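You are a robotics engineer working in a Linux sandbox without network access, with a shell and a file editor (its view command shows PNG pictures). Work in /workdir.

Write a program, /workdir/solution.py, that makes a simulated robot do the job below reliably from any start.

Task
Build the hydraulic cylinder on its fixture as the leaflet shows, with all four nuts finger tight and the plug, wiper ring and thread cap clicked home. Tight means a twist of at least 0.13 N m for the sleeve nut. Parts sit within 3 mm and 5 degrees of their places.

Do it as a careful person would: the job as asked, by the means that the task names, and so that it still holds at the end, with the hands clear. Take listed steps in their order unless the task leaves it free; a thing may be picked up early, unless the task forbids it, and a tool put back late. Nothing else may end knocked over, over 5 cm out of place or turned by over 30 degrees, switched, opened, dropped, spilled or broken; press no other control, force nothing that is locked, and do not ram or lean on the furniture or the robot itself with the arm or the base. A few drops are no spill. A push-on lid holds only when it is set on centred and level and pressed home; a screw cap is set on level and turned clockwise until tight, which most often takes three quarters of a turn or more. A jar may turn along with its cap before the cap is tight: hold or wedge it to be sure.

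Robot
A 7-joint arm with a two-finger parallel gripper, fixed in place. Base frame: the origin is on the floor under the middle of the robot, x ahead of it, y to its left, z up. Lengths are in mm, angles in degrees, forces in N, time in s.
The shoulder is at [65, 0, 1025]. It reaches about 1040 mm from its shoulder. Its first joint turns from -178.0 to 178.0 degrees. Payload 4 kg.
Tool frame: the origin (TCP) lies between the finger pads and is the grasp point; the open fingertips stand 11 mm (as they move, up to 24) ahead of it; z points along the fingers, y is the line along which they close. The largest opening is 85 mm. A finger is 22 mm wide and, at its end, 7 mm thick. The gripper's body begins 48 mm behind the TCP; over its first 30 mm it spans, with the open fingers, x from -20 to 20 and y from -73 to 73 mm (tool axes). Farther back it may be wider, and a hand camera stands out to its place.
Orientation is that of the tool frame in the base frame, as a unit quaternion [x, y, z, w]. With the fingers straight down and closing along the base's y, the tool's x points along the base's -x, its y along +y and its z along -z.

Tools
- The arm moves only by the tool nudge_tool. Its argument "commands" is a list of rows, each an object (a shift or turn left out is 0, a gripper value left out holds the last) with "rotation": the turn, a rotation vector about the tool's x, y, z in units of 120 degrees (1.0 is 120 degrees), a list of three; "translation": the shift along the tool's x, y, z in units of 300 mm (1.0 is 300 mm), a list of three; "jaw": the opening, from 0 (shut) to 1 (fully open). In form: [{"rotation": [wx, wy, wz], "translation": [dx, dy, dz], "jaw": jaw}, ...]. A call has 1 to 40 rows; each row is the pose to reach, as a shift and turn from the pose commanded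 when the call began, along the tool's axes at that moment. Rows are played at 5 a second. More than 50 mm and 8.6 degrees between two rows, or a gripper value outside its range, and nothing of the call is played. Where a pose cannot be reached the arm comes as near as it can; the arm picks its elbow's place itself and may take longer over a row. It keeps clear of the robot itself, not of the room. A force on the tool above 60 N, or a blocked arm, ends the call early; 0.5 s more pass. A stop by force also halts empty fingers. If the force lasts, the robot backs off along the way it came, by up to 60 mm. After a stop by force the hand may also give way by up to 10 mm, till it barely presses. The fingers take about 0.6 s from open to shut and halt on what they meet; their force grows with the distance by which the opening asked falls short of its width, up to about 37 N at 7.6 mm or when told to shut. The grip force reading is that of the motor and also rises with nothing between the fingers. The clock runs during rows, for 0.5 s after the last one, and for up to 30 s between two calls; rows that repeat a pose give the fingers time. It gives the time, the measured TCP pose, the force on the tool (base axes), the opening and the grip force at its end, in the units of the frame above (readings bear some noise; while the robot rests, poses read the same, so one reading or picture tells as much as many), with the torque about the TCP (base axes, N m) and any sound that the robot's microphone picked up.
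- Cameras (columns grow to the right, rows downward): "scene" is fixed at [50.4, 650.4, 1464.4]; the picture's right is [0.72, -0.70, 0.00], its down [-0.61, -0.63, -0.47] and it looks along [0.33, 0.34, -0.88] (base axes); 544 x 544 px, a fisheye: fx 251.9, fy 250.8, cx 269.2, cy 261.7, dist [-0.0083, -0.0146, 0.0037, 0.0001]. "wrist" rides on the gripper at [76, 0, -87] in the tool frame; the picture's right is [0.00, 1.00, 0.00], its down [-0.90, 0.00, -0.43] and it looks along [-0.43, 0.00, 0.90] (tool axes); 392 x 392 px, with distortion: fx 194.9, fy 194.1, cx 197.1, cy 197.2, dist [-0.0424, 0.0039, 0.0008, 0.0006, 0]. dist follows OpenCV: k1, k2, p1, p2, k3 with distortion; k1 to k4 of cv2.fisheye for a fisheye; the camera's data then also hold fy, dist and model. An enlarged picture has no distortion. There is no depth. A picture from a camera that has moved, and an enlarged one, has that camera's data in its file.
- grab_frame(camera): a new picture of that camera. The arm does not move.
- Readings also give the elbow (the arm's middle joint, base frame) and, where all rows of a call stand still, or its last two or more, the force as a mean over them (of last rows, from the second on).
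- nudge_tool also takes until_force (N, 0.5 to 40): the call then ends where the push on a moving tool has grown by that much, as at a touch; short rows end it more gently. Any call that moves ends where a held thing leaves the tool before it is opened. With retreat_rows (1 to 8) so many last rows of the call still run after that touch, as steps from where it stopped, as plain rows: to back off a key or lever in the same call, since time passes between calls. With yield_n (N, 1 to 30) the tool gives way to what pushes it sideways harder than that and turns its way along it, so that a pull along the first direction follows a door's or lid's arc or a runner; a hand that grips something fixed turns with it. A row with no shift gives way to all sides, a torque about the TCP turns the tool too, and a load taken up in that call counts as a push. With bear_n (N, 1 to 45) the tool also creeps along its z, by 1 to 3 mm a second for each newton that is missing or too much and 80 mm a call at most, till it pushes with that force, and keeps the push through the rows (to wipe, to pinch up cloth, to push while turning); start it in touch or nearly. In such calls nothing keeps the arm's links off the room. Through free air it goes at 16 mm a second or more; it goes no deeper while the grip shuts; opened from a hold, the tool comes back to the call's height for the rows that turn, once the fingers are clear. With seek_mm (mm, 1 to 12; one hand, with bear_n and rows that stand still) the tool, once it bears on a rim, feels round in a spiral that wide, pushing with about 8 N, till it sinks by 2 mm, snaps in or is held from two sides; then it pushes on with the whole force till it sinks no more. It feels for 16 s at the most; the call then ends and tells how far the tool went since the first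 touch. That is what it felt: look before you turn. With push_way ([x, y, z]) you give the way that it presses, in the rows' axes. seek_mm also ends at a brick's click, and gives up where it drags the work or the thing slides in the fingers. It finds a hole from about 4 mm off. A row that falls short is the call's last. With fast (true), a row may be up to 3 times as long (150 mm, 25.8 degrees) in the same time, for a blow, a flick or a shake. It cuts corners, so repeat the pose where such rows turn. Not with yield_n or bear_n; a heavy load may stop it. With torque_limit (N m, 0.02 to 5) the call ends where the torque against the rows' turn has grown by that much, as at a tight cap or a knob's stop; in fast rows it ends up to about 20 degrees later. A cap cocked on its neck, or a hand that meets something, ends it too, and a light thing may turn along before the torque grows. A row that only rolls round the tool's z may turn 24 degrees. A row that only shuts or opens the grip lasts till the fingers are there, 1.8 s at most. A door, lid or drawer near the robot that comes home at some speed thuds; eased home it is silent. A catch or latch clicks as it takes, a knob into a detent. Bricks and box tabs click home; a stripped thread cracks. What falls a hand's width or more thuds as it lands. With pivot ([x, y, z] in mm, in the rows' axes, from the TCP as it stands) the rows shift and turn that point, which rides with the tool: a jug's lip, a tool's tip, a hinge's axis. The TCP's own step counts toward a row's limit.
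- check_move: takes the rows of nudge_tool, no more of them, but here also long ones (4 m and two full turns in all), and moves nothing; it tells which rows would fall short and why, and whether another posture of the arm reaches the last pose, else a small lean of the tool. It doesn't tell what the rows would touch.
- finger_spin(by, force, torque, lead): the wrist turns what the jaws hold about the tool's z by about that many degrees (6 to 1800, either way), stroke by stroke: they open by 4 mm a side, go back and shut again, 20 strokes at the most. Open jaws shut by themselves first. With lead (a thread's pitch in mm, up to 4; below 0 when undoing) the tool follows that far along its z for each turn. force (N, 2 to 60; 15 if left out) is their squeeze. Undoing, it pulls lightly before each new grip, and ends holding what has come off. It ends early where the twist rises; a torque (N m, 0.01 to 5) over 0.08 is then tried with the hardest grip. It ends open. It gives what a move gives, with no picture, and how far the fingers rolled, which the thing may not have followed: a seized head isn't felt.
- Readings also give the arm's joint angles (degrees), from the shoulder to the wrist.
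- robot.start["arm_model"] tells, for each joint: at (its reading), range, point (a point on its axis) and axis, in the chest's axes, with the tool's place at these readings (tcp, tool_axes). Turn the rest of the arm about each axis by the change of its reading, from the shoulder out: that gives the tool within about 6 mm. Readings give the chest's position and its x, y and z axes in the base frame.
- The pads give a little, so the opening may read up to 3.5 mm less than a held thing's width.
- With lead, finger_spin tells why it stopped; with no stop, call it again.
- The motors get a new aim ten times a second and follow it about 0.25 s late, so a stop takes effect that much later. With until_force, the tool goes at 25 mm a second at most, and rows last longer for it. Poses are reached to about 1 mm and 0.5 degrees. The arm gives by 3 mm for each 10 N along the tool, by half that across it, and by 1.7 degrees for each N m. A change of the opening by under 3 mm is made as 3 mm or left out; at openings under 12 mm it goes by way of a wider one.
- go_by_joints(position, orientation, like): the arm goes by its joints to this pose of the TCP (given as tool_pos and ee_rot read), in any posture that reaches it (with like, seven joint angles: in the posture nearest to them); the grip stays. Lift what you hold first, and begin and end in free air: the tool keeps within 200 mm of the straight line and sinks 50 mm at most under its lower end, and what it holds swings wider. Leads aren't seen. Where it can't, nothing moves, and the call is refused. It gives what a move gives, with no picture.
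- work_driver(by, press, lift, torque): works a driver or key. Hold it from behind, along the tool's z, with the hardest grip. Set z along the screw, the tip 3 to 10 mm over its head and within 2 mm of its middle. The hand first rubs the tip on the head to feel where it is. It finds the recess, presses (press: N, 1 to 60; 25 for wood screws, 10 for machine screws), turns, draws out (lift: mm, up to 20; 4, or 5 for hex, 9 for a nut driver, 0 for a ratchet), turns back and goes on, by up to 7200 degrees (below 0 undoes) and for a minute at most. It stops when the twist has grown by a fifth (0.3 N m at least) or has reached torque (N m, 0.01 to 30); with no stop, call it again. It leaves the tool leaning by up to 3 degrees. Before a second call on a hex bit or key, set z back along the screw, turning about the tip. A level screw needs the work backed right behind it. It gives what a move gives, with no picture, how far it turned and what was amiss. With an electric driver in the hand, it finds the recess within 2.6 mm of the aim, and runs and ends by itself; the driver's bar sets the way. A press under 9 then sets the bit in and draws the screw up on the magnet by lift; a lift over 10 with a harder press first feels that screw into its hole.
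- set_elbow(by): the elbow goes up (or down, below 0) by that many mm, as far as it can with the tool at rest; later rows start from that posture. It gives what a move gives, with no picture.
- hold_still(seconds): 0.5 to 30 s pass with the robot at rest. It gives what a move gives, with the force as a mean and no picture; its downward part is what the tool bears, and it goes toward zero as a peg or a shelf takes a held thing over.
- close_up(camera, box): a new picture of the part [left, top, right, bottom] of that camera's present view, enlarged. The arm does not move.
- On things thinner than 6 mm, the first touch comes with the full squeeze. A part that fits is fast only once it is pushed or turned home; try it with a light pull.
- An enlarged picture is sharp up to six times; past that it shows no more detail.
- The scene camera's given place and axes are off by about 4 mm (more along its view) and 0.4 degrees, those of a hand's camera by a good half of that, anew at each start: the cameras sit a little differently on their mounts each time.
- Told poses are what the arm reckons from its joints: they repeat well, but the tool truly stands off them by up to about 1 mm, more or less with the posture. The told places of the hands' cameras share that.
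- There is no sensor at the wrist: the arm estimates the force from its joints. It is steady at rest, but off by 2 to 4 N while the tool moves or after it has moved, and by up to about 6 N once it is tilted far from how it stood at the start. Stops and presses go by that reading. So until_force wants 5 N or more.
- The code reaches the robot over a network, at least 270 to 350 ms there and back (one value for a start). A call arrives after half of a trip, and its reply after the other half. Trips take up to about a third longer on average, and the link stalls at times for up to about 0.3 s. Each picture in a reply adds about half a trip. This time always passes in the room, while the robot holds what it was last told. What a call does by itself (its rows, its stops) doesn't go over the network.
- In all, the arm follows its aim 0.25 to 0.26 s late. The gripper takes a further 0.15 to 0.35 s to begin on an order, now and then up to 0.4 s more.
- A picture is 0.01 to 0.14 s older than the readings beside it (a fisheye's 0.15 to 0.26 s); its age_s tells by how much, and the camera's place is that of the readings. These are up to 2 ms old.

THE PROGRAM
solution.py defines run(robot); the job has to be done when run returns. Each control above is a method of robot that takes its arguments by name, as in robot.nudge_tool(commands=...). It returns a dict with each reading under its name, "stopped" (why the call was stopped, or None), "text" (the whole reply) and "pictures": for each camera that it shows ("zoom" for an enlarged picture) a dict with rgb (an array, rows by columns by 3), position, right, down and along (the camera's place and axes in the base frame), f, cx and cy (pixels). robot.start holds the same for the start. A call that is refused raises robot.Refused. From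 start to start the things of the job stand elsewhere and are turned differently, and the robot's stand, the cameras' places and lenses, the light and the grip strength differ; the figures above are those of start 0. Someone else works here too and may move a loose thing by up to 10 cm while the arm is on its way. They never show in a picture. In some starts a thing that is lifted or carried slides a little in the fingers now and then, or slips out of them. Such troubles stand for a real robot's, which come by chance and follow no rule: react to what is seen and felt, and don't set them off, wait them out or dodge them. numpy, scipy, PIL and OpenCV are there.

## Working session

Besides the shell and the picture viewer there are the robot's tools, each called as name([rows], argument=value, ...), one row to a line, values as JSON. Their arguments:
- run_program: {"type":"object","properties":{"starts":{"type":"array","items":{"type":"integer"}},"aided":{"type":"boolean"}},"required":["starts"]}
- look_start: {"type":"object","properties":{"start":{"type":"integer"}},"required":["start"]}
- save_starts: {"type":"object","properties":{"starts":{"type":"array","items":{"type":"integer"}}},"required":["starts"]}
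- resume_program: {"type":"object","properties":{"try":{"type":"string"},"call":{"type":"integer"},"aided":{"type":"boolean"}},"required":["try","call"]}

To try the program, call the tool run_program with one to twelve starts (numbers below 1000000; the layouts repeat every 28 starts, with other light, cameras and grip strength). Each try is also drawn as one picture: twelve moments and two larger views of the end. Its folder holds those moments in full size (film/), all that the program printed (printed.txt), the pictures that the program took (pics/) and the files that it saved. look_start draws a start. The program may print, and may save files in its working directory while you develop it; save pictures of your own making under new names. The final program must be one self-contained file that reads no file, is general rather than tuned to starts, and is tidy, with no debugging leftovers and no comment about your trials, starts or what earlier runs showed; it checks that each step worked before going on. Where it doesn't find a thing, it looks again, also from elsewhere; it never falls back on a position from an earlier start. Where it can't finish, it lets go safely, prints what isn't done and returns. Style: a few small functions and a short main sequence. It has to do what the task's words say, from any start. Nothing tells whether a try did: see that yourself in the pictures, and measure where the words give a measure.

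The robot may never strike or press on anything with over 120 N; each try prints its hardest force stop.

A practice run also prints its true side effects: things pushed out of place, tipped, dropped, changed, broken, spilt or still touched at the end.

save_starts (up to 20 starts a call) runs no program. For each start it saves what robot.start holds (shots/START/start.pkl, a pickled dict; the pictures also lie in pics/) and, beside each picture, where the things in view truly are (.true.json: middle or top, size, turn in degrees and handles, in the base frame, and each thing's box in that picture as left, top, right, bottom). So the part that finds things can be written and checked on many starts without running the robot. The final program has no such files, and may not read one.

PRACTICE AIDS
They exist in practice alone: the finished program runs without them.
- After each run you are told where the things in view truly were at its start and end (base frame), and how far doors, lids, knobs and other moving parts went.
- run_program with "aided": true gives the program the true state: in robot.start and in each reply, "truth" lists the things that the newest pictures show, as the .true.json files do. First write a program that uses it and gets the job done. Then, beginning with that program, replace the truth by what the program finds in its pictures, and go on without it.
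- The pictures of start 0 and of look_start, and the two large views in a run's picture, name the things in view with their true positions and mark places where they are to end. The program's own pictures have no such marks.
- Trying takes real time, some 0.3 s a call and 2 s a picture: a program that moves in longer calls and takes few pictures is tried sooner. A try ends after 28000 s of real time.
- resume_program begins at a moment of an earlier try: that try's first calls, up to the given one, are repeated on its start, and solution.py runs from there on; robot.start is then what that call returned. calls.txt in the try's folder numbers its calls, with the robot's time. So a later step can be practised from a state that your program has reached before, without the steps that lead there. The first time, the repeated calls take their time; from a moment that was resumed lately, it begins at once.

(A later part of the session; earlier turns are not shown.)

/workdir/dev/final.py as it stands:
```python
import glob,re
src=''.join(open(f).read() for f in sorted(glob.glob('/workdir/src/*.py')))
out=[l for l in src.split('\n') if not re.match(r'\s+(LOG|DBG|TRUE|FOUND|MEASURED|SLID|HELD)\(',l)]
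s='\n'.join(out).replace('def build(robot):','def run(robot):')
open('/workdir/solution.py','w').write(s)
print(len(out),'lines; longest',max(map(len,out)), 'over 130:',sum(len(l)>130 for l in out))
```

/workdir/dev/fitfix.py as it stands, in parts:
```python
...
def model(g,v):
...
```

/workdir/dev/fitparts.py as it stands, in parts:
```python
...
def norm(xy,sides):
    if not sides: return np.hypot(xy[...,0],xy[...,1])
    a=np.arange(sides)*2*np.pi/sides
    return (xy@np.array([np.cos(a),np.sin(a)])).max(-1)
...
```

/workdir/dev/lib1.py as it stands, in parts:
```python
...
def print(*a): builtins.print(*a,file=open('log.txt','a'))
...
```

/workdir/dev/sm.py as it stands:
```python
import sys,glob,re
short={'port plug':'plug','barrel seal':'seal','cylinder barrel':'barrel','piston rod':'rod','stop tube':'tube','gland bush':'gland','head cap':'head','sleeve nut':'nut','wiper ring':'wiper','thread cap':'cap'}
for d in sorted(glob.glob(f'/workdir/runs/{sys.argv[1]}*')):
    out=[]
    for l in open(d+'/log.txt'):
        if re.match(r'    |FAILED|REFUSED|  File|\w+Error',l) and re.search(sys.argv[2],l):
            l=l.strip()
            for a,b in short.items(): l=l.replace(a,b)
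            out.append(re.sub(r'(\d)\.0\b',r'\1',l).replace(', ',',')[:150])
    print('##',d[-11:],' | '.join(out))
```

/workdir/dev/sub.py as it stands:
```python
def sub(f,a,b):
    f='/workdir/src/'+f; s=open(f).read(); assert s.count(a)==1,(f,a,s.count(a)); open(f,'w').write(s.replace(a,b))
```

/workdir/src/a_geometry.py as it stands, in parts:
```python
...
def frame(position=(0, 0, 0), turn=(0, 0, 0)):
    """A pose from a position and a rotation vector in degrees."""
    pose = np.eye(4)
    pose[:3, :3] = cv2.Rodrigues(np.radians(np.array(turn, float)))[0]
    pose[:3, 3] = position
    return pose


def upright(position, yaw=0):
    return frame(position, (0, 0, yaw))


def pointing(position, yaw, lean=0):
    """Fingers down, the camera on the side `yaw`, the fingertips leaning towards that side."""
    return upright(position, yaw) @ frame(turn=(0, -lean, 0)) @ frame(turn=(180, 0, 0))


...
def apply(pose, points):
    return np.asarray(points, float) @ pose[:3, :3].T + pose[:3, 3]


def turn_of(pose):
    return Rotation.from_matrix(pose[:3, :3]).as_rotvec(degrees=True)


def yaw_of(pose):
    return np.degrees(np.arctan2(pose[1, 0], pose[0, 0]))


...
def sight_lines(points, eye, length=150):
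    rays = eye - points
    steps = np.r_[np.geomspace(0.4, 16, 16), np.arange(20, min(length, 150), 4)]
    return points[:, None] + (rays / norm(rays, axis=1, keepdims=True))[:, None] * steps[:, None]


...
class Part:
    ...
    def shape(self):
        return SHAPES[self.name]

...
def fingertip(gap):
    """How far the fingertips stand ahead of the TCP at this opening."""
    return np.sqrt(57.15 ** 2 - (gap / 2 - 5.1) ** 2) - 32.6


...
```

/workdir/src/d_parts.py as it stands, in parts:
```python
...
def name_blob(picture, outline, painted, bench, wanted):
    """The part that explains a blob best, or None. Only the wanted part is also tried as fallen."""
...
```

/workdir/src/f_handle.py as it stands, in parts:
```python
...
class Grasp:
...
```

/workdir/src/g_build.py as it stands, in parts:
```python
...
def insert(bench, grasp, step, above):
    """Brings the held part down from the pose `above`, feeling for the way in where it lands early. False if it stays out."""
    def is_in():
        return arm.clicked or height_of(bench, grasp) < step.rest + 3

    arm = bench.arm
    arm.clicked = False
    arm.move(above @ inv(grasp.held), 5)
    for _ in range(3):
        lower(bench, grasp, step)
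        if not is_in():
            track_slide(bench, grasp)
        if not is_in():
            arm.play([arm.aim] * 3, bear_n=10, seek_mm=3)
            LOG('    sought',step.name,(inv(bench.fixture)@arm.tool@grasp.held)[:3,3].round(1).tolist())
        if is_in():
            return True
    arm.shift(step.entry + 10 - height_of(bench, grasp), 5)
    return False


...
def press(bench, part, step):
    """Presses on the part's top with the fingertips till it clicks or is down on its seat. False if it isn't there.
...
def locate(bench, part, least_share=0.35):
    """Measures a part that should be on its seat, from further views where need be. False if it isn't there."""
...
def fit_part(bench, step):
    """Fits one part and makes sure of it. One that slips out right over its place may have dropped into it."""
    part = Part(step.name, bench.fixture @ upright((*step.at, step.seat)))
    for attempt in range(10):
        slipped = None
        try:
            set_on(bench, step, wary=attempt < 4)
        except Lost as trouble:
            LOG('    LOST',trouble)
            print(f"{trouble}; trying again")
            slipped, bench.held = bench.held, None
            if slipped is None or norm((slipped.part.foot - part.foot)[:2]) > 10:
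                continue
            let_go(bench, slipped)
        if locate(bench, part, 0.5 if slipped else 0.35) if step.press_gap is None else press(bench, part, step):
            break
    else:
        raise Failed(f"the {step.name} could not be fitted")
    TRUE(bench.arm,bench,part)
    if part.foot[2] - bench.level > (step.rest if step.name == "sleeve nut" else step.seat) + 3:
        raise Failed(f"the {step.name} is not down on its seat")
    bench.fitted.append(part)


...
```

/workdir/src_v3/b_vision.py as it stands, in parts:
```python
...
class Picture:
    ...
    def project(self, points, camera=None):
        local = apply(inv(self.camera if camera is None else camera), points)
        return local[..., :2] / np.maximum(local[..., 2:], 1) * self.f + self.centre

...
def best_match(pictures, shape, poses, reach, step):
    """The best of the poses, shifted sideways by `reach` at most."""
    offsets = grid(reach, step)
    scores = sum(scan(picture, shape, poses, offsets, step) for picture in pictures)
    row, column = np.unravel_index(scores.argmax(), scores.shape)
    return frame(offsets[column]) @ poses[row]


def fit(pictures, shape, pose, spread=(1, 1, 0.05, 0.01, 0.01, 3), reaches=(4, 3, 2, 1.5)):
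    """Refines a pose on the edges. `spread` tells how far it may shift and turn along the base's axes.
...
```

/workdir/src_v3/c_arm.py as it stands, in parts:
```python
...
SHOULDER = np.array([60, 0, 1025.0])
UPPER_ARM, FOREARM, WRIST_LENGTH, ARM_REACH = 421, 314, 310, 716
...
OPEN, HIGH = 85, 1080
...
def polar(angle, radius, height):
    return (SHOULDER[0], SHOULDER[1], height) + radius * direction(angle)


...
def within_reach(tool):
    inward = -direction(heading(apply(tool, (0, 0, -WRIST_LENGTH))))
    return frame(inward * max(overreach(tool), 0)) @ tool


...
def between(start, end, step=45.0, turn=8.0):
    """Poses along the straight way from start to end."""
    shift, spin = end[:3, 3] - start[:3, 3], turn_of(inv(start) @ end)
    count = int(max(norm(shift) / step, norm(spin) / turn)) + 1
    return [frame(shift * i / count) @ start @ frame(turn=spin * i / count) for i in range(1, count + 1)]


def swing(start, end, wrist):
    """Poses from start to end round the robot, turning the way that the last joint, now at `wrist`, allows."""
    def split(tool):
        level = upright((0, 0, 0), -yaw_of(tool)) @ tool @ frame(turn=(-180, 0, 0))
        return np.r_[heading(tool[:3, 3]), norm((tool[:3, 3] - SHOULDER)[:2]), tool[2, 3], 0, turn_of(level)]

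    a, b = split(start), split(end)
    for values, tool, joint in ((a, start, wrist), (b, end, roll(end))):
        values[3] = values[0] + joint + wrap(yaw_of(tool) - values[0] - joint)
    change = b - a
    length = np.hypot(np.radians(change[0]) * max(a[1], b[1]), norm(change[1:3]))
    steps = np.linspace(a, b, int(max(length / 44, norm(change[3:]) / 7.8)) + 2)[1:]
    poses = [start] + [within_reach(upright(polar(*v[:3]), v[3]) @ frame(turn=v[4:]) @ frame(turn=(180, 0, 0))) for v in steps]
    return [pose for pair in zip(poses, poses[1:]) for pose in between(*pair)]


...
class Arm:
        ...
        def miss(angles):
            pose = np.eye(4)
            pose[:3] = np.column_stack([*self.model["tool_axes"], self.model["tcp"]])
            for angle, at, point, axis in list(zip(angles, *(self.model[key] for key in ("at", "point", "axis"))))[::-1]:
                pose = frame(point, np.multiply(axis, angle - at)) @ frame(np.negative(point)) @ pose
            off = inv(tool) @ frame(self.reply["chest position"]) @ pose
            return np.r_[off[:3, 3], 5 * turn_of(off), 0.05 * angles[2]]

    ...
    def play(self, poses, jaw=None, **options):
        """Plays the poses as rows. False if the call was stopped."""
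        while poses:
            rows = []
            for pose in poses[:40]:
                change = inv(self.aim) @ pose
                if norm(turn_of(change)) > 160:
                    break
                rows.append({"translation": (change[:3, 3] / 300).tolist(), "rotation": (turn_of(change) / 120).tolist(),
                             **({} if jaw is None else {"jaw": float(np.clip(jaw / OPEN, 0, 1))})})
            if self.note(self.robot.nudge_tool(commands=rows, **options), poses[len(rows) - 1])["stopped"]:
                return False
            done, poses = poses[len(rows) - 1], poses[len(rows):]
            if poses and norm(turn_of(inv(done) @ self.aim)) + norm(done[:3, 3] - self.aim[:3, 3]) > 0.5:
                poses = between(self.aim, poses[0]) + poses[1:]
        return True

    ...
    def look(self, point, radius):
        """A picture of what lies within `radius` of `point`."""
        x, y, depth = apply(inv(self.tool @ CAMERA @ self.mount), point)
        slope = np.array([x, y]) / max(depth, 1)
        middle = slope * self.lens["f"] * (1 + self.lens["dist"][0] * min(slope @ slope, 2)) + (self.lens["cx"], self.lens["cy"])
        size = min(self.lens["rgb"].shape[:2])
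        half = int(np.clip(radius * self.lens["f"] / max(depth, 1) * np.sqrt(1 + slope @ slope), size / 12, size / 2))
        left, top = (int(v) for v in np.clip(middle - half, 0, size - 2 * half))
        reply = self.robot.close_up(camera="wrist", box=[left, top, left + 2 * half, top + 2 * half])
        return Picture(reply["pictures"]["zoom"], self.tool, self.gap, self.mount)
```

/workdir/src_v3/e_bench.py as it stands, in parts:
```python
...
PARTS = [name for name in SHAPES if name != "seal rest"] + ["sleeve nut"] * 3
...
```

run_program(starts=[82,84,86,87], aided=true)

```text
start 82: the program ran to its end; ended at 449 s after 218 calls; force stops 0; side effects: none; picture: runs/036_start82/film.png
truly, at the start (base frame, mm): barrel seal middle [136.0, 590.0, 754.0], turned -23.0 degrees; cylinder barrel middle [284.0, 746.0, 775.0], turned -167.0 degrees; piston rod middle [150.0, 777.0, 808.0], turned 108.0 degrees; stop tube middle [101.0, 449.0, 751.0], turned 169.0 degrees; gland bush middle [21.0, 678.0, 749.0], turned 24.0 degrees; head cap middle [481.0, 281.0, 754.0], turned -165.0 degrees; sleeve nut middle [290.0, 317.0, 750.0], turned -93.0 degrees; sleeve nut middle [391.0, 362.0, 750.0], turned 164.0 degrees; sleeve nut middle [302.0, 374.0, 750.0], turned -60.0 degrees; sleeve nut middle [272.0, 253.0, 750.0], turned -59.0 degrees; wiper ring middle [459.0, 502.0, 745.0], turned -40.0 degrees; port plug middle [602.0, 353.0, 750.0], turned 84.0 degrees; thread cap middle [615.0, 233.0, 749.0], turned 97.0 degrees
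truly, at the end (base frame, mm): barrel seal middle [233.0, 601.0, 742.0], turned 130.0 degrees; cylinder barrel middle [284.0, 746.0, 775.0], turned -167.0 degrees; piston rod middle [150.0, 777.0, 808.0], turned 108.0 degrees; stop tube middle [101.0, 449.0, 751.0], turned 169.0 degrees; gland bush middle [21.0, 678.0, 749.0], turned 24.0 degrees; head cap middle [481.0, 281.0, 754.0], turned -165.0 degrees; sleeve nut middle [290.0, 317.0, 750.0], turned -93.0 degrees; sleeve nut middle [391.0, 362.0, 750.0], turned 164.0 degrees; sleeve nut middle [302.0, 374.0, 750.0], turned -60.0 degrees; sleeve nut middle [272.0, 253.0, 750.0], turned -59.0 degrees; wiper ring middle [459.0, 502.0, 745.0], turned -40.0 degrees; seal rest middle [142.0, 581.0, 746.0], turned -25.0 degrees; cylinder leaflet middle [586.0, 649.0, 873.0], turned -43.0 degrees

start 84: the program ran to its end; ended at 434 s after 193 calls; force stops 0; side effects: none; picture: runs/036_start84/film.png
truly, at the start (base frame, mm): barrel seal middle [330.0, 515.0, 754.0], turned -65.0 degrees; cylinder barrel middle [332.0, 683.0, 775.0], turned 36.0 degrees; piston rod middle [197.0, 617.0, 808.0], turned 124.0 degrees; stop tube middle [255.0, 545.0, 751.0], turned 169.0 degrees; gland bush middle [372.0, 759.0, 749.0], turned 56.0 degrees; head cap middle [598.0, 245.0, 754.0], turned -108.0 degrees; sleeve nut middle [448.0, 356.0, 750.0], turned 174.0 degrees; sleeve nut middle [507.0, 283.0, 750.0], turned 103.0 degrees; sleeve nut middle [346.0, 320.0, 750.0], turned 151.0 degrees; wiper ring middle [415.0, 508.0, 745.0], turned -113.0 degrees; thread cap middle [461.0, 203.0, 749.0], turned 43.0 degrees
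truly, at the end (base frame, mm): barrel seal middle [410.0, 269.0, 742.0], turned 108.0 degrees; cylinder barrel middle [332.0, 683.0, 775.0], turned 36.0 degrees; piston rod middle [197.0, 617.0, 808.0], turned 124.0 degrees; stop tube middle [255.0, 545.0, 751.0], turned 169.0 degrees; gland bush middle [372.0, 759.0, 749.0], turned 56.0 degrees; head cap middle [598.0, 245.0, 754.0], turned -108.0 degrees; sleeve nut middle [448.0, 356.0, 750.0], turned 174.0 degrees; sleeve nut middle [507.0, 283.0, 750.0], turned 103.0 degrees; sleeve nut middle [346.0, 320.0, 750.0], turned 151.0 degrees; wiper ring middle [415.0, 508.0, 745.0], turned -113.0 degrees; thread cap middle [461.0, 203.0, 749.0], turned 43.0 degrees; seal rest middle [331.0, 517.0, 746.0], turned -65.0 degrees

start 86: the program ran to its end; ended at 453 s after 202 calls; force stops 0; side effects: none; picture: runs/036_start86/film.png
truly, at the start (base frame, mm): barrel seal middle [223.0, 595.0, 754.0], turned -41.0 degrees; cylinder barrel middle [227.0, 389.0, 775.0], turned -119.0 degrees; piston rod middle [46.0, 696.0, 808.0], turned -25.0 degrees; stop tube middle [378.0, 582.0, 751.0], turned 92.0 degrees; gland bush middle [297.0, 646.0, 749.0], turned -123.0 degrees; head cap middle [447.0, 312.0, 754.0], turned -104.0 degrees; sleeve nut middle [442.0, 574.0, 750.0], turned 48.0 degrees; sleeve nut middle [455.0, 185.0, 750.0], turned 173.0 degrees; sleeve nut middle [287.0, 324.0, 750.0], turned 94.0 degrees; sleeve nut middle [467.0, 483.0, 750.0], turned -29.0 degrees; wiper ring middle [518.0, 193.0, 745.0], turned 52.0 degrees; port plug middle [520.0, 450.0, 750.0], turned -17.0 degrees; thread cap middle [529.0, 390.0, 749.0], turned -17.0 degrees
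truly, at the end (base frame, mm): barrel seal middle [553.0, 286.0, 742.0], turned -174.0 degrees; cylinder barrel middle [227.0, 389.0, 775.0], turned -119.0 degrees; piston rod middle [46.0, 696.0, 808.0], turned -25.0 degrees; stop tube middle [378.0, 582.0, 751.0], turned 92.0 degrees; gland bush middle [297.0, 646.0, 749.0], turned -123.0 degrees; head cap middle [447.0, 312.0, 754.0], turned -104.0 degrees; sleeve nut middle [455.0, 185.0, 750.0], turned 173.0 degrees; wiper ring middle [518.0, 193.0, 745.0], turned 52.0 degrees; port plug middle [520.0, 450.0, 750.0], turned -17.0 degrees; thread cap middle [529.0, 390.0, 749.0], turned -17.0 degrees; cylinder leaflet middle [513.0, 688.0, 873.0], turned -43.0 degrees

start 87: the program ran to its end; ended at 496 s after 235 calls; force stops 0; side effects: none; picture: runs/036_start87/film.png
truly, at the start (base frame, mm): barrel seal middle [292.0, 383.0, 754.0], turned -69.0 degrees; cylinder barrel middle [126.0, 710.0, 775.0], turned -129.0 degrees; piston rod middle [125.0, 503.0, 808.0], turned 140.0 degrees; stop tube middle [219.0, 784.0, 751.0], turned -110.0 degrees; gland bush middle [351.0, 677.0, 749.0], turned -107.0 degrees; head cap middle [469.0, 578.0, 754.0], turned 163.0 degrees; sleeve nut middle [444.0, 235.0, 750.0], turned 26.0 degrees; sleeve nut middle [694.0, 318.0, 750.0], turned -58.0 degrees; sleeve nut middle [608.0, 466.0, 750.0], turned -122.0 degrees; sleeve nut middle [677.0, 236.0, 750.0], turned -118.0 degrees; wiper ring middle [554.0, 504.0, 745.0], turned 20.0 degrees; port plug middle [712.0, 409.0, 750.0], turned 167.0 degrees; thread cap middle [391.0, 316.0, 749.0], turned 2.0 degrees
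truly, at the end (base frame, mm): barrel seal middle [255.0, 567.0, 742.0], turned 2.0 degrees; cylinder barrel middle [126.0, 710.0, 775.0], turned -129.0 degrees; piston rod middle [125.0, 503.0, 808.0], turned 140.0 degrees; stop tube middle [219.0, 784.0, 751.0], turned -110.0 degrees; gland bush middle [351.0, 677.0, 749.0], turned -107.0 degrees; head cap middle [469.0, 578.0, 754.0], turned 163.0 degrees; sleeve nut middle [444.0, 235.0, 750.0], turned 26.0 degrees; sleeve nut middle [694.0, 318.0, 750.0], turned -58.0 degrees; sleeve nut middle [608.0, 466.0, 750.0], turned -122.0 degrees; sleeve nut middle [677.0, 236.0, 750.0], turned -118.0 degrees; wiper ring middle [554.0, 504.0, 745.0], turned 20.0 degrees; port plug middle [712.0, 409.0, 750.0], turned 167.0 degrees; thread cap middle [391.0, 316.0, 749.0], turned 2.0 degrees; cylinder leaflet middle [650.0, 703.0, 873.0], turned -45.0 degrees
```

```bash
cd /workdir && python3 dev/sm.py 036 'FAIL|LOST|SHORT|DROPPED|HELD|Error|true .[123]\d' | cut -c1-2600
```

```text
## 036_start82 DROPPED seal [([1,4,3],30)] | measured seal [(0,0.38),(0,0.3),(16,0.38),(22,0.44),(28,0.56)] true (30,[0,-1.2,-1]) at [-223,-49,14] | HELD seal [1.2,-0.3,-1.5] tilt 27 28 slid -0.4 0.8 | DROPPED seal [([1,1,-0],20)] | measured seal [(0,0.45),(0,0.3),(16,0.58),(22,0.66),(28,0.49)] true (20,[-0.3,-1.5,-0.3]) at [-230,-55,11] | HELD seal [0.5,0.1,-1.2] tilt 0 0 slid 0.1 0.75 | DROPPED seal [([3,-1,3],29)] | measured seal [(0,0.36),(0,0.35),(16,0.44),(22,0.53),(28,0.69)] true (29,[-0.3,-0.2,-1]) at [-190,-39,14] | HELD seal [1.1,0.2,-1] tilt 27 28 slid 0.2 0.71 | DROPPED seal [([5,1,-1],19)] | measured seal [(0,0.54),(0,0.29),(16,0.56),(22,0.56),(28,0.48)] true (19,[-0.6,-0.6,-1.5]) at [-227,-52,9] | HELD seal [0.8,-0.7,-1.7] tilt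 19 16 slid 0.9 0.66 | DROPPED seal [([2,1,-1],17)] | measured seal [(0,0.55),(0,0.3),(16,0.65),(22,0.6),(28,0.42)] true (17,[-0.3,-0.3,-1.6]) at [-228,-53,9] | HELD seal [0.3,0.4,-0.6] tilt 0 0 slid 0.5 0.75
## 036_start84 DROPPED seal [([-1,-2,1],25)] | measured seal [(0,0.39),(0,0.33),(16,0.54),(22,0.54),(28,0.62)] true (25,[0.1,0.1,0.5]) at [-155,-72,14] | HELD seal [-0.1,-0.1,-0.4] tilt 24 28 slid -0.3 0.58 | DROPPED seal [([-1,-3,3],28)] | measured seal [(0,0.36),(0,0.35),(16,0.46),(22,0.56),(28,0.73)] true (28,[-0.8,-0.4,-1.4]) at [-158,-71,14] | HELD seal [-0.3,-0.8,-0.2] tilt 26 28 slid 0.6 0.7 | DROPPED seal [([-1,3,2],26)] | measured seal [(0,0.4),(0,0.38),(16,0.41),(22,0.58),(28,0.76)] true (26,[-0.7,-0.5,-0.4]) at [-187,-58,14] | HELD seal [-0.9,-0.6,-0.5] tilt 27 28 slid 0.9 0.73 | DROPPED seal [([0,-0,2],27)] | measured seal [(0,0.41),(0,0.37),(16,0.42),(22,0.56),(28,0.69)] true (27,[-0.4,-0.2,-0.4]) at [-186,-58,14] | HELD seal [-0.7,0.2,-1.8] tilt 27 28 slid 0.8 0.73 | DROPPED seal [([1,-2,3],0)] | HELD seal [0.7,-0.4,-1.9] tilt 0 0 slid 0.2 0.75
## 036_start86 DROPPED seal [([-2,-2,3],28)] | measured seal [(0,0.32),(0,0.3),(16,0.41),(22,0.48),(28,0.57)] true (28,[0.1,0.6,-1.2]) at [-167,17,14] | HELD seal [-0.7,0.4,-0.4] tilt 27 28 slid 1.1 0.63 | DROPPED seal [([5,-6,2],27)] | measured seal [(0,0.34),(0,0.3),(16,0.4),(22,0.51),(28,0.69)] true (27,[0.2,1,-0.2]) at [-167,19,14] | HELD seal [-0.4,-0.4,-0.5] tilt 26 28 slid 0.4 0.59 | DROPPED seal [([1,-3,1],23)] | measured seal [(0,0.32),(0,0.38),(16,0.45),(22,0.67),(28,0.52)] true (23,[0.2,1.2,-1.3]) at [-134,21,12] | HELD seal [0.3,-0.2,-1.1] tilt 23 22 slid -0.4 0.64 | DROPPED seal [([3,-6,-1],18)] | measured seal [(0,0.43),(0,0.33),(16,0.65),(22,0.64),(28,0.36)] true (18,[-0.1,1.1,-1.7]) at [-126,20,9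] | HELD seal [0.7,0.1,-2.1] tilt 17 15 slid -1 0.64 | LOST seal the fingers did not close on the seal | DROPPED seal [([-3,-3,1],23)] | measured seal [(0,0.34),(0,0.35),(16,0.42),(22,0.69),(28,0.48)] true (23,[0.1,0.7,-1.3]) at [-134,18,11] | HELD seal [1,-0.2,-0] tilt 22 22 slid 2.1 0.64
## 036_start87 DROPPED seal [([-2,3,0],24)] | measured seal [(0,0.4),(0,0.34),(16,0.5),(22,0.6),(28,0.6)] true (24,[0.6,-0.2,-0.6]) at [-37,-140,11] | HELD seal [-0.3,-0.1,-0.8] tilt 24 22 slid 0.2 0.7 | DROPPED seal [([4,-2,1],27)] | measured seal [(0,0.35),(0,0.33),(16,0.38),(22,0.54),(28,0.68)] true (27,[0.8,0.5,0.6]) at [-38,-135,14] | HELD seal [-0.3,-0.3,-0.2] tilt 27 28 slid 0 0.74 | DROPPED seal [([4,-0,0],24)] | measured seal [(0,0.42),(0,0.39),(16,0.47),(22,0.64),(28,0.53)] true (24,[0.2,0.2,-0.6]) at [-68,-121,11] | HELD seal [0.5,0.5,-1.1] tilt 23 22 slid -0 0.69 | DROPPED seal [([4,-0,1],26)] | measured seal [(0,0.35),(0,0.28),(16,0.36),(22,0.5),(28,0.62)] true (26,[0.7,0,0.6]) at [-37,-136,14] | LOST seal the fingers did not close on the seal | measured seal [(0,0.38),(0,0.33),(16,0.38),(22,0.49),(28,0.64)] true (26,[0.3,0.2,0.5]) at [-38,-135,14] | HELD seal [-0.7,-0.2,-0] tilt 26 28 slid 0.4 0.74 | DROPPED seal [([4,-1,0],25)] | measured seal [(0,0.42),(0,0.4),(16,0.44),(22,0.61),(28,0.62)] true (25,[0.1,-0.1,1.6]) at [-67,-122,14] | LOST seal the fingers did not close on the seal | measured seal [(0,0.43),(0,0.39),(16,0.66),(22,0.67),(28,0.46)] true (19,[1,-0.1,1.3]) at [-77,-127,11] | LOST seal the fingers did not close on the seal | measured seal [(0,0.5),(0,0.4),(16,0.63),(22,0.71),(28,0.49)] true (20,[0.6,0.3,0.3]) at [-72,-135,11] | LOST seal the fingers did not close on the seal | HELD seal [1,0.1,-0.7] tilt 1 0 slid -1 0.62
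```

```bash
cd /workdir && export OMP_NUM_THREADS=1 OPENBLAS_NUM_THREADS=1 && python3 - <<'EOF'
exec(open('dev/sub.py').read())
sub('c_arm.py','''        while poses:
            rows = []
''','''        while poses:
            poses, rows = between(self.aim, poses[0]) + poses[1:], []
''')
sub('c_arm.py','''            done, poses = poses[len(rows) - 1], poses[len(rows):]
            if poses and norm(turn_of(inv(done) @ self.aim)) + norm(done[:3, 3] - self.aim[:3, 3]) > 0.5:
                poses = between(self.aim, poses[0]) + poses[1:]
''','''            poses = poses[len(rows):]
''')
EOF
python3 dev/final.py; awk 'length>120 {print FILENAME":"FNR": "length": "$0}' src/*.py | grep -vE ' (LOG|DBG)\('
```

```text
1321 lines; longest 134 over 130: 2
src/a_geometry.py:174: 122:     "piston rod": Shape(Lathe((19.4, 0), (19.4, 5.5), (19.4, 10.5), (19.4, 16), (8, 16), (8, 121), (6.5, 123), (4.9, 123),
src/b_vision.py:33: 124:             hidden |= part.shape.holds(sight_lines(apply(inv(part.pose) @ pose, points), apply(inv(part.pose), eye))).any(1)
src/c_arm.py:40: 134:     pitch = np.arcsin((SHOULDER[2] - wrist[2]) / span) + np.arccos((FOREARM ** 2 + span ** 2 - UPPER_ARM ** 2) / (2 * FOREARM * span))
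src/c_arm.py:75: 127:     poses = [start] + [within_reach(upright(polar(*v[:3]), v[3]) @ frame(turn=v[4:]) @ frame(turn=(180, 0, 0))) for v in steps]
src/c_arm.py:109: 121:             for angle, at, point, axis in list(zip(angles, *(self.model[key] for key in ("at", "point", "axis"))))[::-1]:
src/c_arm.py:133: 121:                 rows.append({"translation": (change[:3, 3] / 300).tolist(), "rotation": (turn_of(change) / 120).tolist(),
src/c_arm.py:144: 122:         """Goes up to `height`, over to the pose and down to it. Where the joints run out, it starts anew from high up."""
src/c_arm.py:171: 129:         middle = slope * self.lens["f"] * (1 + self.lens["dist"][0] * min(slope @ slope, 2)) + (self.lens["cx"], self.lens["cy"])
src/d_find.py:64: 123:         return np.concatenate([(picture.project(points, picture.told @ seat) - pixels).ravel() for picture, pixels in seen]
src/d_parts.py:80: 126:         part = name_blob(picture, outline, painted, bench, wanted) if area < 14000 and abs(x) < 620 and abs(y) < 330 else None
src/e_bench.py:23: 124:         return [name for name in dict.fromkeys(PARTS) if sum(part.name == name for part in self.fitted) < PARTS.count(name)]
src/e_bench.py:52: 130:             return gone or any(norm((old.middle - new.middle)[:2]) < 0.7 * (old.shape.radius + new.shape.radius) for new in found)
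src/e_bench.py:76: 125:         best = max(matches, key=lambda guess: guess.score + 0.1 * (guess.tilt > 150))   # an underside has more edges to miss
src/e_bench.py:122: 131:         room = np.array([min(norm(taken - spot[:2], axis=1).min(), 50 + cv2.pointPolygonTest(outline, spot[:2].tolist(), True) * 2)
src/f_handle.py:77: 126:         return [Grasp(part, width, yaw, *way) for yaw in yaws for way in [(50, -90), (-40, 90)] + [(lean,) for lean in leans]]
src/f_handle.py:78: 121:     holds = [(width, 0), (width, 180)] + [(part.shape.height, yaw) for yaw in (90, 270) if part.shape.height < OPEN - 10]
src/g_build.py:63: 126:     """Brings the held part down from the pose `above`, feeling for the way in where it lands early. False if it stays out."""
src/g_build.py:102: 125:         top = pointing(apply(part.pose, (0, 0, part.shape.height + fingertip(step.press_gap))), yaw_of(bench.fixture) + turn)
src/g_build.py:130: 128:         pose, share = fit(pictures, part.shape, best_match(pictures, part.shape, guesses, 1.3, 0.6), (0.5, 0.5, 1, 0.1, 0.1, 3))
```

```bash
cd /workdir && export OMP_NUM_THREADS=1 OPENBLAS_NUM_THREADS=1 && python3 - <<'EOF'
exec(open('dev/sub.py').read())
sub('a_geometry.py','''(19.4, 16), (8, 16), (8, 121), (6.5, 123), (4.9, 123),
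                              (4.9, 135), (4.2, 136))),''','''(19.4, 16), (8, 16), (8, 121), (6.5, 123),
                              (4.9, 123), (4.9, 135), (4.2, 136))),''')
sub('b_vision.py','''            hidden |= part.shape.holds(sight_lines(apply(inv(part.pose) @ pose, points), apply(inv(part.pose), eye))).any(1)
''','''            lines = sight_lines(apply(inv(part.pose) @ pose, points), apply(inv(part.pose), eye))
            hidden |= part.shape.holds(lines).any(1)
''')
sub('c_arm.py','''    pitch = np.arcsin((SHOULDER[2] - wrist[2]) / span) + np.arccos((FOREARM ** 2 + span ** 2 - UPPER_ARM ** 2) / (2 * FOREARM * span))
''','''    pitch = (np.arcsin((SHOULDER[2] - wrist[2]) / span)
             + np.arccos((FOREARM ** 2 + span ** 2 - UPPER_ARM ** 2) / (2 * FOREARM * span)))
''')
sub('c_arm.py','''    a, b = split(start), split(end)
''','''    def join(values):
        return upright(polar(*values[:3]), values[3]) @ frame(turn=values[4:]) @ frame(turn=(180, 0, 0))

    a, b = split(start), split(end)
''')
sub('c_arm.py','''[within_reach(upright(polar(*v[:3]), v[3]) @ frame(turn=v[4:]) @ frame(turn=(180, 0, 0))) for v in steps]''','''[within_reach(join(values)) for values in steps]''')
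sub('c_arm.py','''            for angle, at, point, axis in list(zip(angles, *(self.model[key] for key in ("at", "point", "axis"))))[::-1]:
''','''            joints = list(zip(angles, self.model["at"], self.model["point"], self.model["axis"]))
            for angle, at, point, axis in reversed(joints):
''')
sub('c_arm.py','''                rows.append({"translation": (change[:3, 3] / 300).tolist(), "rotation": (turn_of(change) / 120).tolist(),
''','''                rows.append({"translation": (change[:3, 3] / 300).tolist(),
                             "rotation": (turn_of(change) / 120).tolist(),
''')
sub('c_arm.py','''"""Goes up to `height`, over to the pose and down to it. Where the joints run out, it starts anew from high up."""''','''"""Goes up to `height`, over to the pose and down to it. Where the joints run out, it starts anew high up."""''')
sub('c_arm.py','''        slope = np.array([x, y]) / max(depth, 1)
        middle = slope * self.lens["f"] * (1 + self.lens["dist"][0] * min(slope @ slope, 2)) + (self.lens["cx"], self.lens["cy"])
        size = min(self.lens["rgb"].shape[:2])
        half = int(np.clip(radius * self.lens["f"] / max''','''        lens, slope = self.lens, np.array([x, y]) / max(depth, 1)
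        middle = slope * lens["f"] * (1 + lens["dist"][0] * min(slope @ slope, 2)) + (lens["cx"], lens["cy"])
        size = min(lens["rgb"].shape[:2])
        half = int(np.clip(radius * lens["f"] / max''')
sub('d_find.py','''        return np.concatenate([(picture.project(points, picture.told @ seat) - pixels).ravel() for picture, pixels in seen]
                              + [x[2:3] / height_spread, x[4:7] / 4, x[7:] / 0.4])
''','''        errors = [(picture.project(points, picture.told @ seat) - pixels).ravel() for picture, pixels in seen]
        return np.concatenate(errors + [x[2:3] / height_spread, x[4:7] / 4, x[7:] / 0.4])
''')
sub('d_parts.py','''        part = name_blob(picture, outline, painted, bench, wanted) if area < 14000 and abs(x) < 620 and abs(y) < 330 else None
''','''        likely = area < 14000 and abs(x) < 620 and abs(y) < 330
        part = name_blob(picture, outline, painted, bench, wanted) if likely else None
''')
sub('e_bench.py','''        return [name for name in dict.fromkeys(PARTS) if sum(part.name == name for part in self.fitted) < PARTS.count(name)]
''','''        fitted = [part.name for part in self.fitted]
        return [name for name in dict.fromkeys(PARTS) if fitted.count(name) < PARTS.count(name)]
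''')
sub('e_bench.py','''            return gone or any(norm((old.middle - new.middle)[:2]) < 0.7 * (old.shape.radius + new.shape.radius) for new in found)
''','''            return gone or any(norm((old.middle - new.middle)[:2]) < 0.7 * (old.shape.radius + new.shape.radius)
                               for new in found)
''')
sub('e_bench.py','''        best = max(matches, key=lambda guess: guess.score + 0.1 * (guess.tilt > 150))   # an underside has more edges to miss
''','''        # An underside has more edges to miss.
        best = max(matches, key=lambda guess: guess.score + 0.1 * (guess.tilt > 150))
''')
sub('e_bench.py','''        room = np.array([min(norm(taken - spot[:2], axis=1).min(), 50 + cv2.pointPolygonTest(outline, spot[:2].tolist(), True) * 2)
                         for spot in spots])
        return spots[np.argsort(-room)][:50]
''','''        inside = np.array([cv2.pointPolygonTest(outline, spot[:2].tolist(), True) for spot in spots])
        room = np.minimum(cKDTree(taken).query(spots[:, :2])[0], 50 + 2 * inside)
        return spots[np.argsort(-room)][:50]
''')
sub('f_handle.py','''        return [Grasp(part, width, yaw, *way) for yaw in yaws for way in [(50, -90), (-40, 90)] + [(lean,) for lean in leans]]
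    holds = [(width, 0), (width, 180)] + [(part.shape.height, yaw) for yaw in (90, 270) if part.shape.height < OPEN - 10]
''','''        ways = [(50, -90), (-40, 90)] + [(lean, 0) for lean in leans]
        return [Grasp(part, width, yaw, *way) for yaw, way in product(yaws, ways)]
    length = part.shape.height
    holds = [(width, 0), (width, 180)] + [(length, yaw) for yaw in (90, 270) if length < OPEN - 10]
''')
sub('g_build.py','''"""Brings the held part down from the pose `above`, feeling for the way in where it lands early. False if it stays out."""''','''"""Lowers the held part from the pose `above` and feels for the way in if it lands early. False if it stays out."""''')
sub('g_build.py','''    arm = bench.arm
    for turn, limit in ((90, 27), (0, 34), (90, 42), (0, 50), (90, 50)):
        top = pointing(apply(part.pose, (0, 0, part.shape.height + fingertip(step.press_gap))), yaw_of(bench.fixture) + turn)
''','''    arm, point = bench.arm, apply(part.pose, (0, 0, part.shape.height + fingertip(step.press_gap)))
    for turn, limit in ((90, 27), (0, 34), (90, 42), (0, 50), (90, 50)):
        top = pointing(point, yaw_of(bench.fixture) + turn)
''')
sub('g_build.py','''        pose, share = fit(pictures, part.shape, best_match(pictures, part.shape, guesses, 1.3, 0.6), (0.5, 0.5, 1, 0.1, 0.1, 3))
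''','''        guess = best_match(pictures, part.shape, guesses, 1.3, 0.6)
        pose, share = fit(pictures, part.shape, guess, (0.5, 0.5, 1, 0.1, 0.1, 3))
''')
sub('g_build.py','''    """Fits one part and makes sure of it. One that slips out right over its place may have dropped into it."""''','''    """Fits one part and makes sure of it. One that slips out right over its place may have dropped into it."""''')
sub('g_build.py','''        if locate(bench, part, 0.5 if slipped else 0.35) if step.press_gap is None else press(bench, part, step):
            break
''','''        there = locate(bench, part, 0.5 if slipped else 0.35) if step.press_gap is None else press(bench, part, step)
        if there:
            break
''')
EOF
python3 dev/final.py && python3 -c "
import runpy; m=runpy.run_path('/workdir/solution.py'); print('run' in m)
import ast,re
t=ast.parse(open('/workdir/solution.py').read()); s=open('/workdir/solution.py').read()
for n in ast.walk(t):
    if isinstance(n,(ast.FunctionDef,ast.ClassDef)) and len(re.findall(r'\b'+n.name+r'\b',s))<2: print('unused',n.name)
for n in t.body:
    if isinstance(n,ast.Assign):
        for x in ast.walk(n.targets[0]):
            if isinstance(x,ast.Name) and len(re.findall(r'\b'+x.id+r'\b',s))<2: print('unused',x.id)
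"; grep -nE 'open\(|LOG|truth|pickle|start [0-9]' solution.py; cp solution.py dev/final_v1.py
```

```text
1336 lines; longest 120 over 130: 0
True
```

run_program(starts=[104,105,106,107,108,109])

```text
start 104: the program ran to its end; ended at 1478 s after 435 calls; force stops 0; side effects: none; picture: runs/037_start104/film.png
truly, at the start (base frame, mm): barrel seal middle [241.0, 522.0, 754.0], turned -23.0 degrees; cylinder barrel middle [498.0, 514.0, 775.0], turned -154.0 degrees; piston rod middle [156.0, 608.0, 808.0], turned -120.0 degrees; stop tube middle [325.0, 376.0, 751.0], turned 176.0 degrees; gland bush middle [386.0, 636.0, 749.0], turned -12.0 degrees; head cap middle [584.0, 377.0, 754.0], turned 144.0 degrees; sleeve nut middle [672.0, 212.0, 750.0], turned 139.0 degrees; sleeve nut middle [487.0, 280.0, 750.0], turned 55.0 degrees; sleeve nut middle [439.0, 551.0, 750.0], turned 22.0 degrees; sleeve nut middle [520.0, 300.0, 750.0], turned -159.0 degrees; wiper ring middle [601.0, 56.0, 745.0], turned -46.0 degrees; port plug middle [552.0, 215.0, 750.0], turned 3.0 degrees; thread cap middle [569.0, 281.0, 749.0], turned -125.0 degrees; seal rest middle [241.0, 522.0, 746.0], turned -23.0 degrees
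truly, at the end (base frame, mm): cylinder barrel middle [424.0, 439.0, 812.0], turned -151.0 degrees; piston rod middle [424.0, 439.0, 852.0], turned -169.0 degrees; head cap middle [424.0, 439.0, 870.0], turned -136.0 degrees; sleeve nut middle [467.0, 439.0, 882.0], turned 13.0 degrees; sleeve nut middle [424.0, 481.0, 882.0], turned -61.0 degrees; sleeve nut middle [382.0, 439.0, 882.0], turned -157.0 degrees; sleeve nut middle [424.0, 396.0, 882.0], turned 52.0 degrees; wiper ring middle [424.0, 439.0, 889.0], turned 1.0 degrees; port plug middle [482.0, 381.0, 779.0], turned 18.0 degrees; thread cap middle [424.0, 439.0, 916.0], turned -109.0 degrees; seal rest middle [241.0, 522.0, 746.0], turned -23.0 degrees; cylinder leaflet middle [715.0, 573.0, 873.0], turned -33.0 degrees
the head cap slipped out; trying again
the head cap slipped out; trying again
the head cap slipped out; trying again
The cylinder is built.

start 105: the program ran to its end; ended at 1638 s after 495 calls; force stops 0; side effects: none; picture: runs/037_start105/film.png
truly, at the start (base frame, mm): barrel seal middle [474.0, 597.0, 754.0], turned -80.0 degrees; cylinder barrel middle [389.0, 493.0, 775.0], turned 68.0 degrees; piston rod middle [644.0, 434.0, 808.0], turned 88.0 degrees; stop tube middle [359.0, 314.0, 751.0], turned -148.0 degrees; gland bush middle [436.0, 737.0, 749.0], turned 32.0 degrees; head cap middle [418.0, 151.0, 754.0], turned -20.0 degrees; sleeve nut middle [325.0, 387.0, 750.0], turned 126.0 degrees; sleeve nut middle [469.0, 525.0, 750.0], turned -20.0 degrees; sleeve nut middle [667.0, 50.0, 750.0], turned -2.0 degrees; sleeve nut middle [611.0, 371.0, 750.0], turned 23.0 degrees; wiper ring middle [369.0, 2.0, 745.0], turned -166.0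 degrees; port plug middle [580.0, 261.0, 750.0], turned 28.0 degrees; thread cap middle [601.0, 220.0, 749.0], turned 94.0 degrees
truly, at the end (base frame, mm): cylinder barrel middle [510.0, 410.0, 812.0], turned 9.0 degrees; piston rod middle [510.0, 410.0, 852.0], turned 57.0 degrees; head cap middle [511.0, 410.0, 870.0], turned -90.0 degrees; sleeve nut middle [540.0, 440.0, 882.0], turned 74.0 degrees; sleeve nut middle [540.0, 380.0, 882.0], turned 28.0 degrees; sleeve nut middle [480.0, 440.0, 882.0], turned 163.0 degrees; sleeve nut middle [480.0, 380.0, 882.0], turned -112.0 degrees; wiper ring middle [511.0, 410.0, 889.0], turned 174.0 degrees; port plug middle [510.0, 328.0, 779.0], turned 21.0 degrees; thread cap middle [510.0, 410.0, 916.0], turned 74.0 degrees; seal rest middle [472.0, 598.0, 746.0], turned -84.0 degrees; cylinder leaflet middle [798.0, 331.0, 873.0], turned -85.0 degrees
the fingers did not close on the barrel seal; trying again
the sleeve nut slipped out; trying again
The cylinder is built.

start 106: the program ran to its end; ended at 1855 s after 596 calls; force stops 0; side effects: none; picture: runs/037_start106/film.png
truly, at the start (base frame, mm): barrel seal middle [261.0, 460.0, 754.0], turned -22.0 degrees; cylinder barrel middle [440.0, 568.0, 775.0], turned -36.0 degrees; piston rod middle [606.0, 513.0, 808.0], turned -8.0 degrees; stop tube middle [370.0, 419.0, 751.0], turned -90.0 degrees; gland bush middle [362.0, 711.0, 749.0], turned 10.0 degrees; head cap middle [865.0, 197.0, 754.0], turned -28.0 degrees; sleeve nut middle [423.0, 229.0, 750.0], turned 64.0 degrees; sleeve nut middle [650.0, 402.0, 750.0], turned -39.0 degrees; sleeve nut middle [479.0, 334.0, 750.0], turned 112.0 degrees; sleeve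 nut middle [498.0, 163.0, 750.0], turned 131.0 degrees; wiper ring middle [662.0, 297.0, 745.0], turned -84.0 degrees; port plug middle [488.0, 287.0, 750.0], turned -160.0 degrees; thread cap middle [594.0, 327.0, 749.0], turned -38.0 degrees; seal rest middle [261.0, 460.0, 746.0], turned -22.0 degrees
truly, at the end (base frame, mm): cylinder barrel middle [495.0, 439.0, 812.0], turned -52.0 degrees; piston rod middle [495.0, 439.0, 852.0], turned -7.0 degrees; head cap middle [495.0, 439.0, 870.0], turned 44.0 degrees; sleeve nut middle [537.0, 439.0, 882.0], turned -106.0 degrees; sleeve nut middle [495.0, 396.0, 882.0], turned 116.0 degrees; sleeve nut middle [495.0, 481.0, 882.0], turned -122.0 degrees; sleeve nut middle [452.0, 439.0, 882.0], turned 25.0 degrees; wiper ring middle [495.0, 439.0, 889.0], turned -69.0 degrees; port plug middle [553.0, 381.0, 779.0], turned -174.0 degrees; thread cap middle [495.0, 439.0, 916.0], turned 23.0 degrees; cylinder leaflet middle [734.0, 628.0, 873.0], turned -46.0 degrees; seal rest middle [261.0, 460.0, 746.0], turned -22.0 degrees
the head cap slipped out; trying again
the sleeve nut did not sit well in the fingers; trying again
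the sleeve nut slipped out; trying again
the sleeve nut is not where it was; trying again
the sleeve nut is not where it was; trying again
The cylinder is built.

start 107: the program ran to its end; ended at 1241 s after 434 calls; force stops 0; side effects: none; picture: runs/037_start107/film.png
truly, at the start (base frame, mm): barrel seal middle [168.0, 478.0, 754.0], turned -21.0 degrees; cylinder barrel middle [428.0, 637.0, 775.0], turned 39.0 degrees; piston rod middle [231.0, 750.0, 808.0], turned 132.0 degrees; stop tube middle [110.0, 797.0, 751.0], turned 166.0 degrees; gland bush middle [292.0, 672.0, 749.0], turned 51.0 degrees; head cap middle [511.0, 333.0, 754.0], turned 49.0 degrees; sleeve nut middle [365.0, 603.0, 750.0], turned 101.0 degrees; sleeve nut middle [444.0, 266.0, 750.0], turned 133.0 degrees; sleeve nut middle [283.0, 414.0, 750.0], turned -106.0 degrees; wiper ring middle [387.0, 316.0, 745.0], turned -172.0 degrees; port plug middle [302.0, 467.0, 750.0], turned -161.0 degrees; seal rest middle [168.0, 478.0, 746.0], turned -21.0 degrees
truly, at the end (base frame, mm): piston rod middle [353.0, 509.0, 852.0], turned 99.0 degrees; head cap middle [354.0, 509.0, 870.0], turned 45.0 degrees; sleeve nut middle [365.0, 603.0, 750.0], turned 101.0 degrees; sleeve nut middle [311.0, 509.0, 883.0], turned -76.0 degrees; sleeve nut middle [396.0, 509.0, 883.0], turned 45.0 degrees; sleeve nut middle [353.0, 467.0, 883.0], turned -75.0 degrees; wiper ring middle [387.0, 316.0, 745.0], turned -172.0 degrees; port plug middle [411.0, 451.0, 779.0], turned 174.0 degrees; thread cap middle [590.0, 298.0, 749.0], turned 158.0 degrees; seal rest middle [168.0, 478.0, 746.0], turned -21.0 degrees
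the stop tube slipped out; trying again
the gland bush slipped out; trying again
the fingers did not close on the sleeve nut; trying again
Stopped: there is no room to take the sleeve nut. Not done: sleeve nut, wiper ring, thread cap.

start 108: the program ran to its end; ended at 1487 s after 437 calls; force stops 0; side effects: none; picture: runs/037_start108/film.png
truly, at the start (base frame, mm): barrel seal middle [427.0, 464.0, 754.0], turned -109.0 degrees; cylinder barrel middle [542.0, 467.0, 775.0], turned -132.0 degrees; piston rod middle [533.0, 576.0, 808.0], turned 146.0 degrees; stop tube middle [331.0, 301.0, 751.0], turned -2.0 degrees; gland bush middle [712.0, 423.0, 749.0], turned 108.0 degrees; head cap middle [373.0, 212.0, 754.0], turned -164.0 degrees; sleeve nut middle [713.0, 20.0, 750.0], turned 80.0 degrees; sleeve nut middle [400.0, 2.0, 750.0], turned -45.0 degrees; sleeve nut middle [498.0, 131.0, 750.0], turned 114.0 degrees; sleeve nut middle [615.0, 236.0, 750.0], turned -68.0 degrees; wiper ring middle [482.0, 68.0, 745.0], turned -31.0 degrees; port plug middle [544.0, -14.0, 750.0], turned -72.0 degrees; thread cap middle [456.0, -15.0, 749.0], turned -8.0 degrees
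truly, at the end (base frame, mm): cylinder barrel middle [510.0, 310.0, 812.0], turned 163.0 degrees; piston rod middle [510.0, 310.0, 852.0], turned 100.0 degrees; head cap middle [511.0, 310.0, 870.0], turned 180.0 degrees; sleeve nut middle [540.0, 340.0, 882.0], turned -105.0 degrees; sleeve nut middle [540.0, 280.0, 882.0], turned 147.0 degrees; sleeve nut middle [480.0, 340.0, 882.0], turned -15.0 degrees; sleeve nut middle [480.0, 280.0, 882.0], turned 132.0 degrees; wiper ring middle [511.0, 310.0, 889.0], turned -54.0 degrees; port plug middle [510.0, 228.0, 779.0], turned -74.0 degrees; thread cap middle [510.0, 310.0, 916.0], turned -9.0 degrees; seal rest middle [427.0, 464.0, 746.0], turned -109.0 degrees; cylinder leaflet middle [867.0, 209.0, 873.0], turned -92.0 degrees
the fingers did not close on the wiper ring; trying again
The cylinder is built.

start 109: the program ran to its end; ended at 1625 s after 496 calls; force stops 0; side effects: none; picture: runs/037_start109/film.png
truly, at the start (base frame, mm): barrel seal middle [428.0, 488.0, 754.0], turned -100.0 degrees; cylinder barrel middle [332.0, 720.0, 775.0], turned 8.0 degrees; piston rod middle [513.0, 555.0, 808.0], turned -131.0 degrees; stop tube middle [590.0, 384.0, 751.0], turned -7.0 degrees; gland bush middle [613.0, 547.0, 749.0], turned -161.0 degrees; head cap middle [547.0, 173.0, 754.0], turned -169.0 degrees; sleeve nut middle [680.0, 158.0, 750.0], turned -15.0 degrees; sleeve nut middle [416.0, 30.0, 750.0], turned -66.0 degrees; sleeve nut middle [363.0, 344.0, 750.0], turned 145.0 degrees; sleeve nut middle [435.0, 148.0, 750.0], turned 12.0 degrees; wiper ring middle [367.0, -15.0, 745.0], turned -40.0 degrees; port plug middle [638.0, 281.0, 750.0], turned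 55.0 degrees; thread cap middle [307.0, 315.0, 749.0], turned -154.0 degrees
truly, at the end (base frame, mm): cylinder barrel middle [460.0, 360.0, 812.0], turned -61.0 degrees; piston rod middle [461.0, 360.0, 852.0], turned -168.0 degrees; head cap middle [461.0, 360.0, 870.0], turned 179.0 degrees; sleeve nut middle [490.0, 390.0, 882.0], turned -168.0 degrees; sleeve nut middle [490.0, 330.0, 882.0], turned 88.0 degrees; sleeve nut middle [430.0, 390.0, 882.0], turned -21.0 degrees; sleeve nut middle [430.0, 330.0, 882.0], turned -172.0 degrees; wiper ring middle [461.0, 360.0, 889.0], turned -27.0 degrees; port plug middle [460.0, 278.0, 779.0], turned -95.0 degrees; thread cap middle [461.0, 360.0, 916.0], turned 159.0 degrees; seal rest middle [428.0, 488.0, 746.0], turned -100.0 degrees; cylinder leaflet middle [788.0, 428.0, 873.0], turned -93.0 degrees
the cylinder barrel slipped out; trying again
the piston rod slipped out; trying again
The cylinder is built.
```

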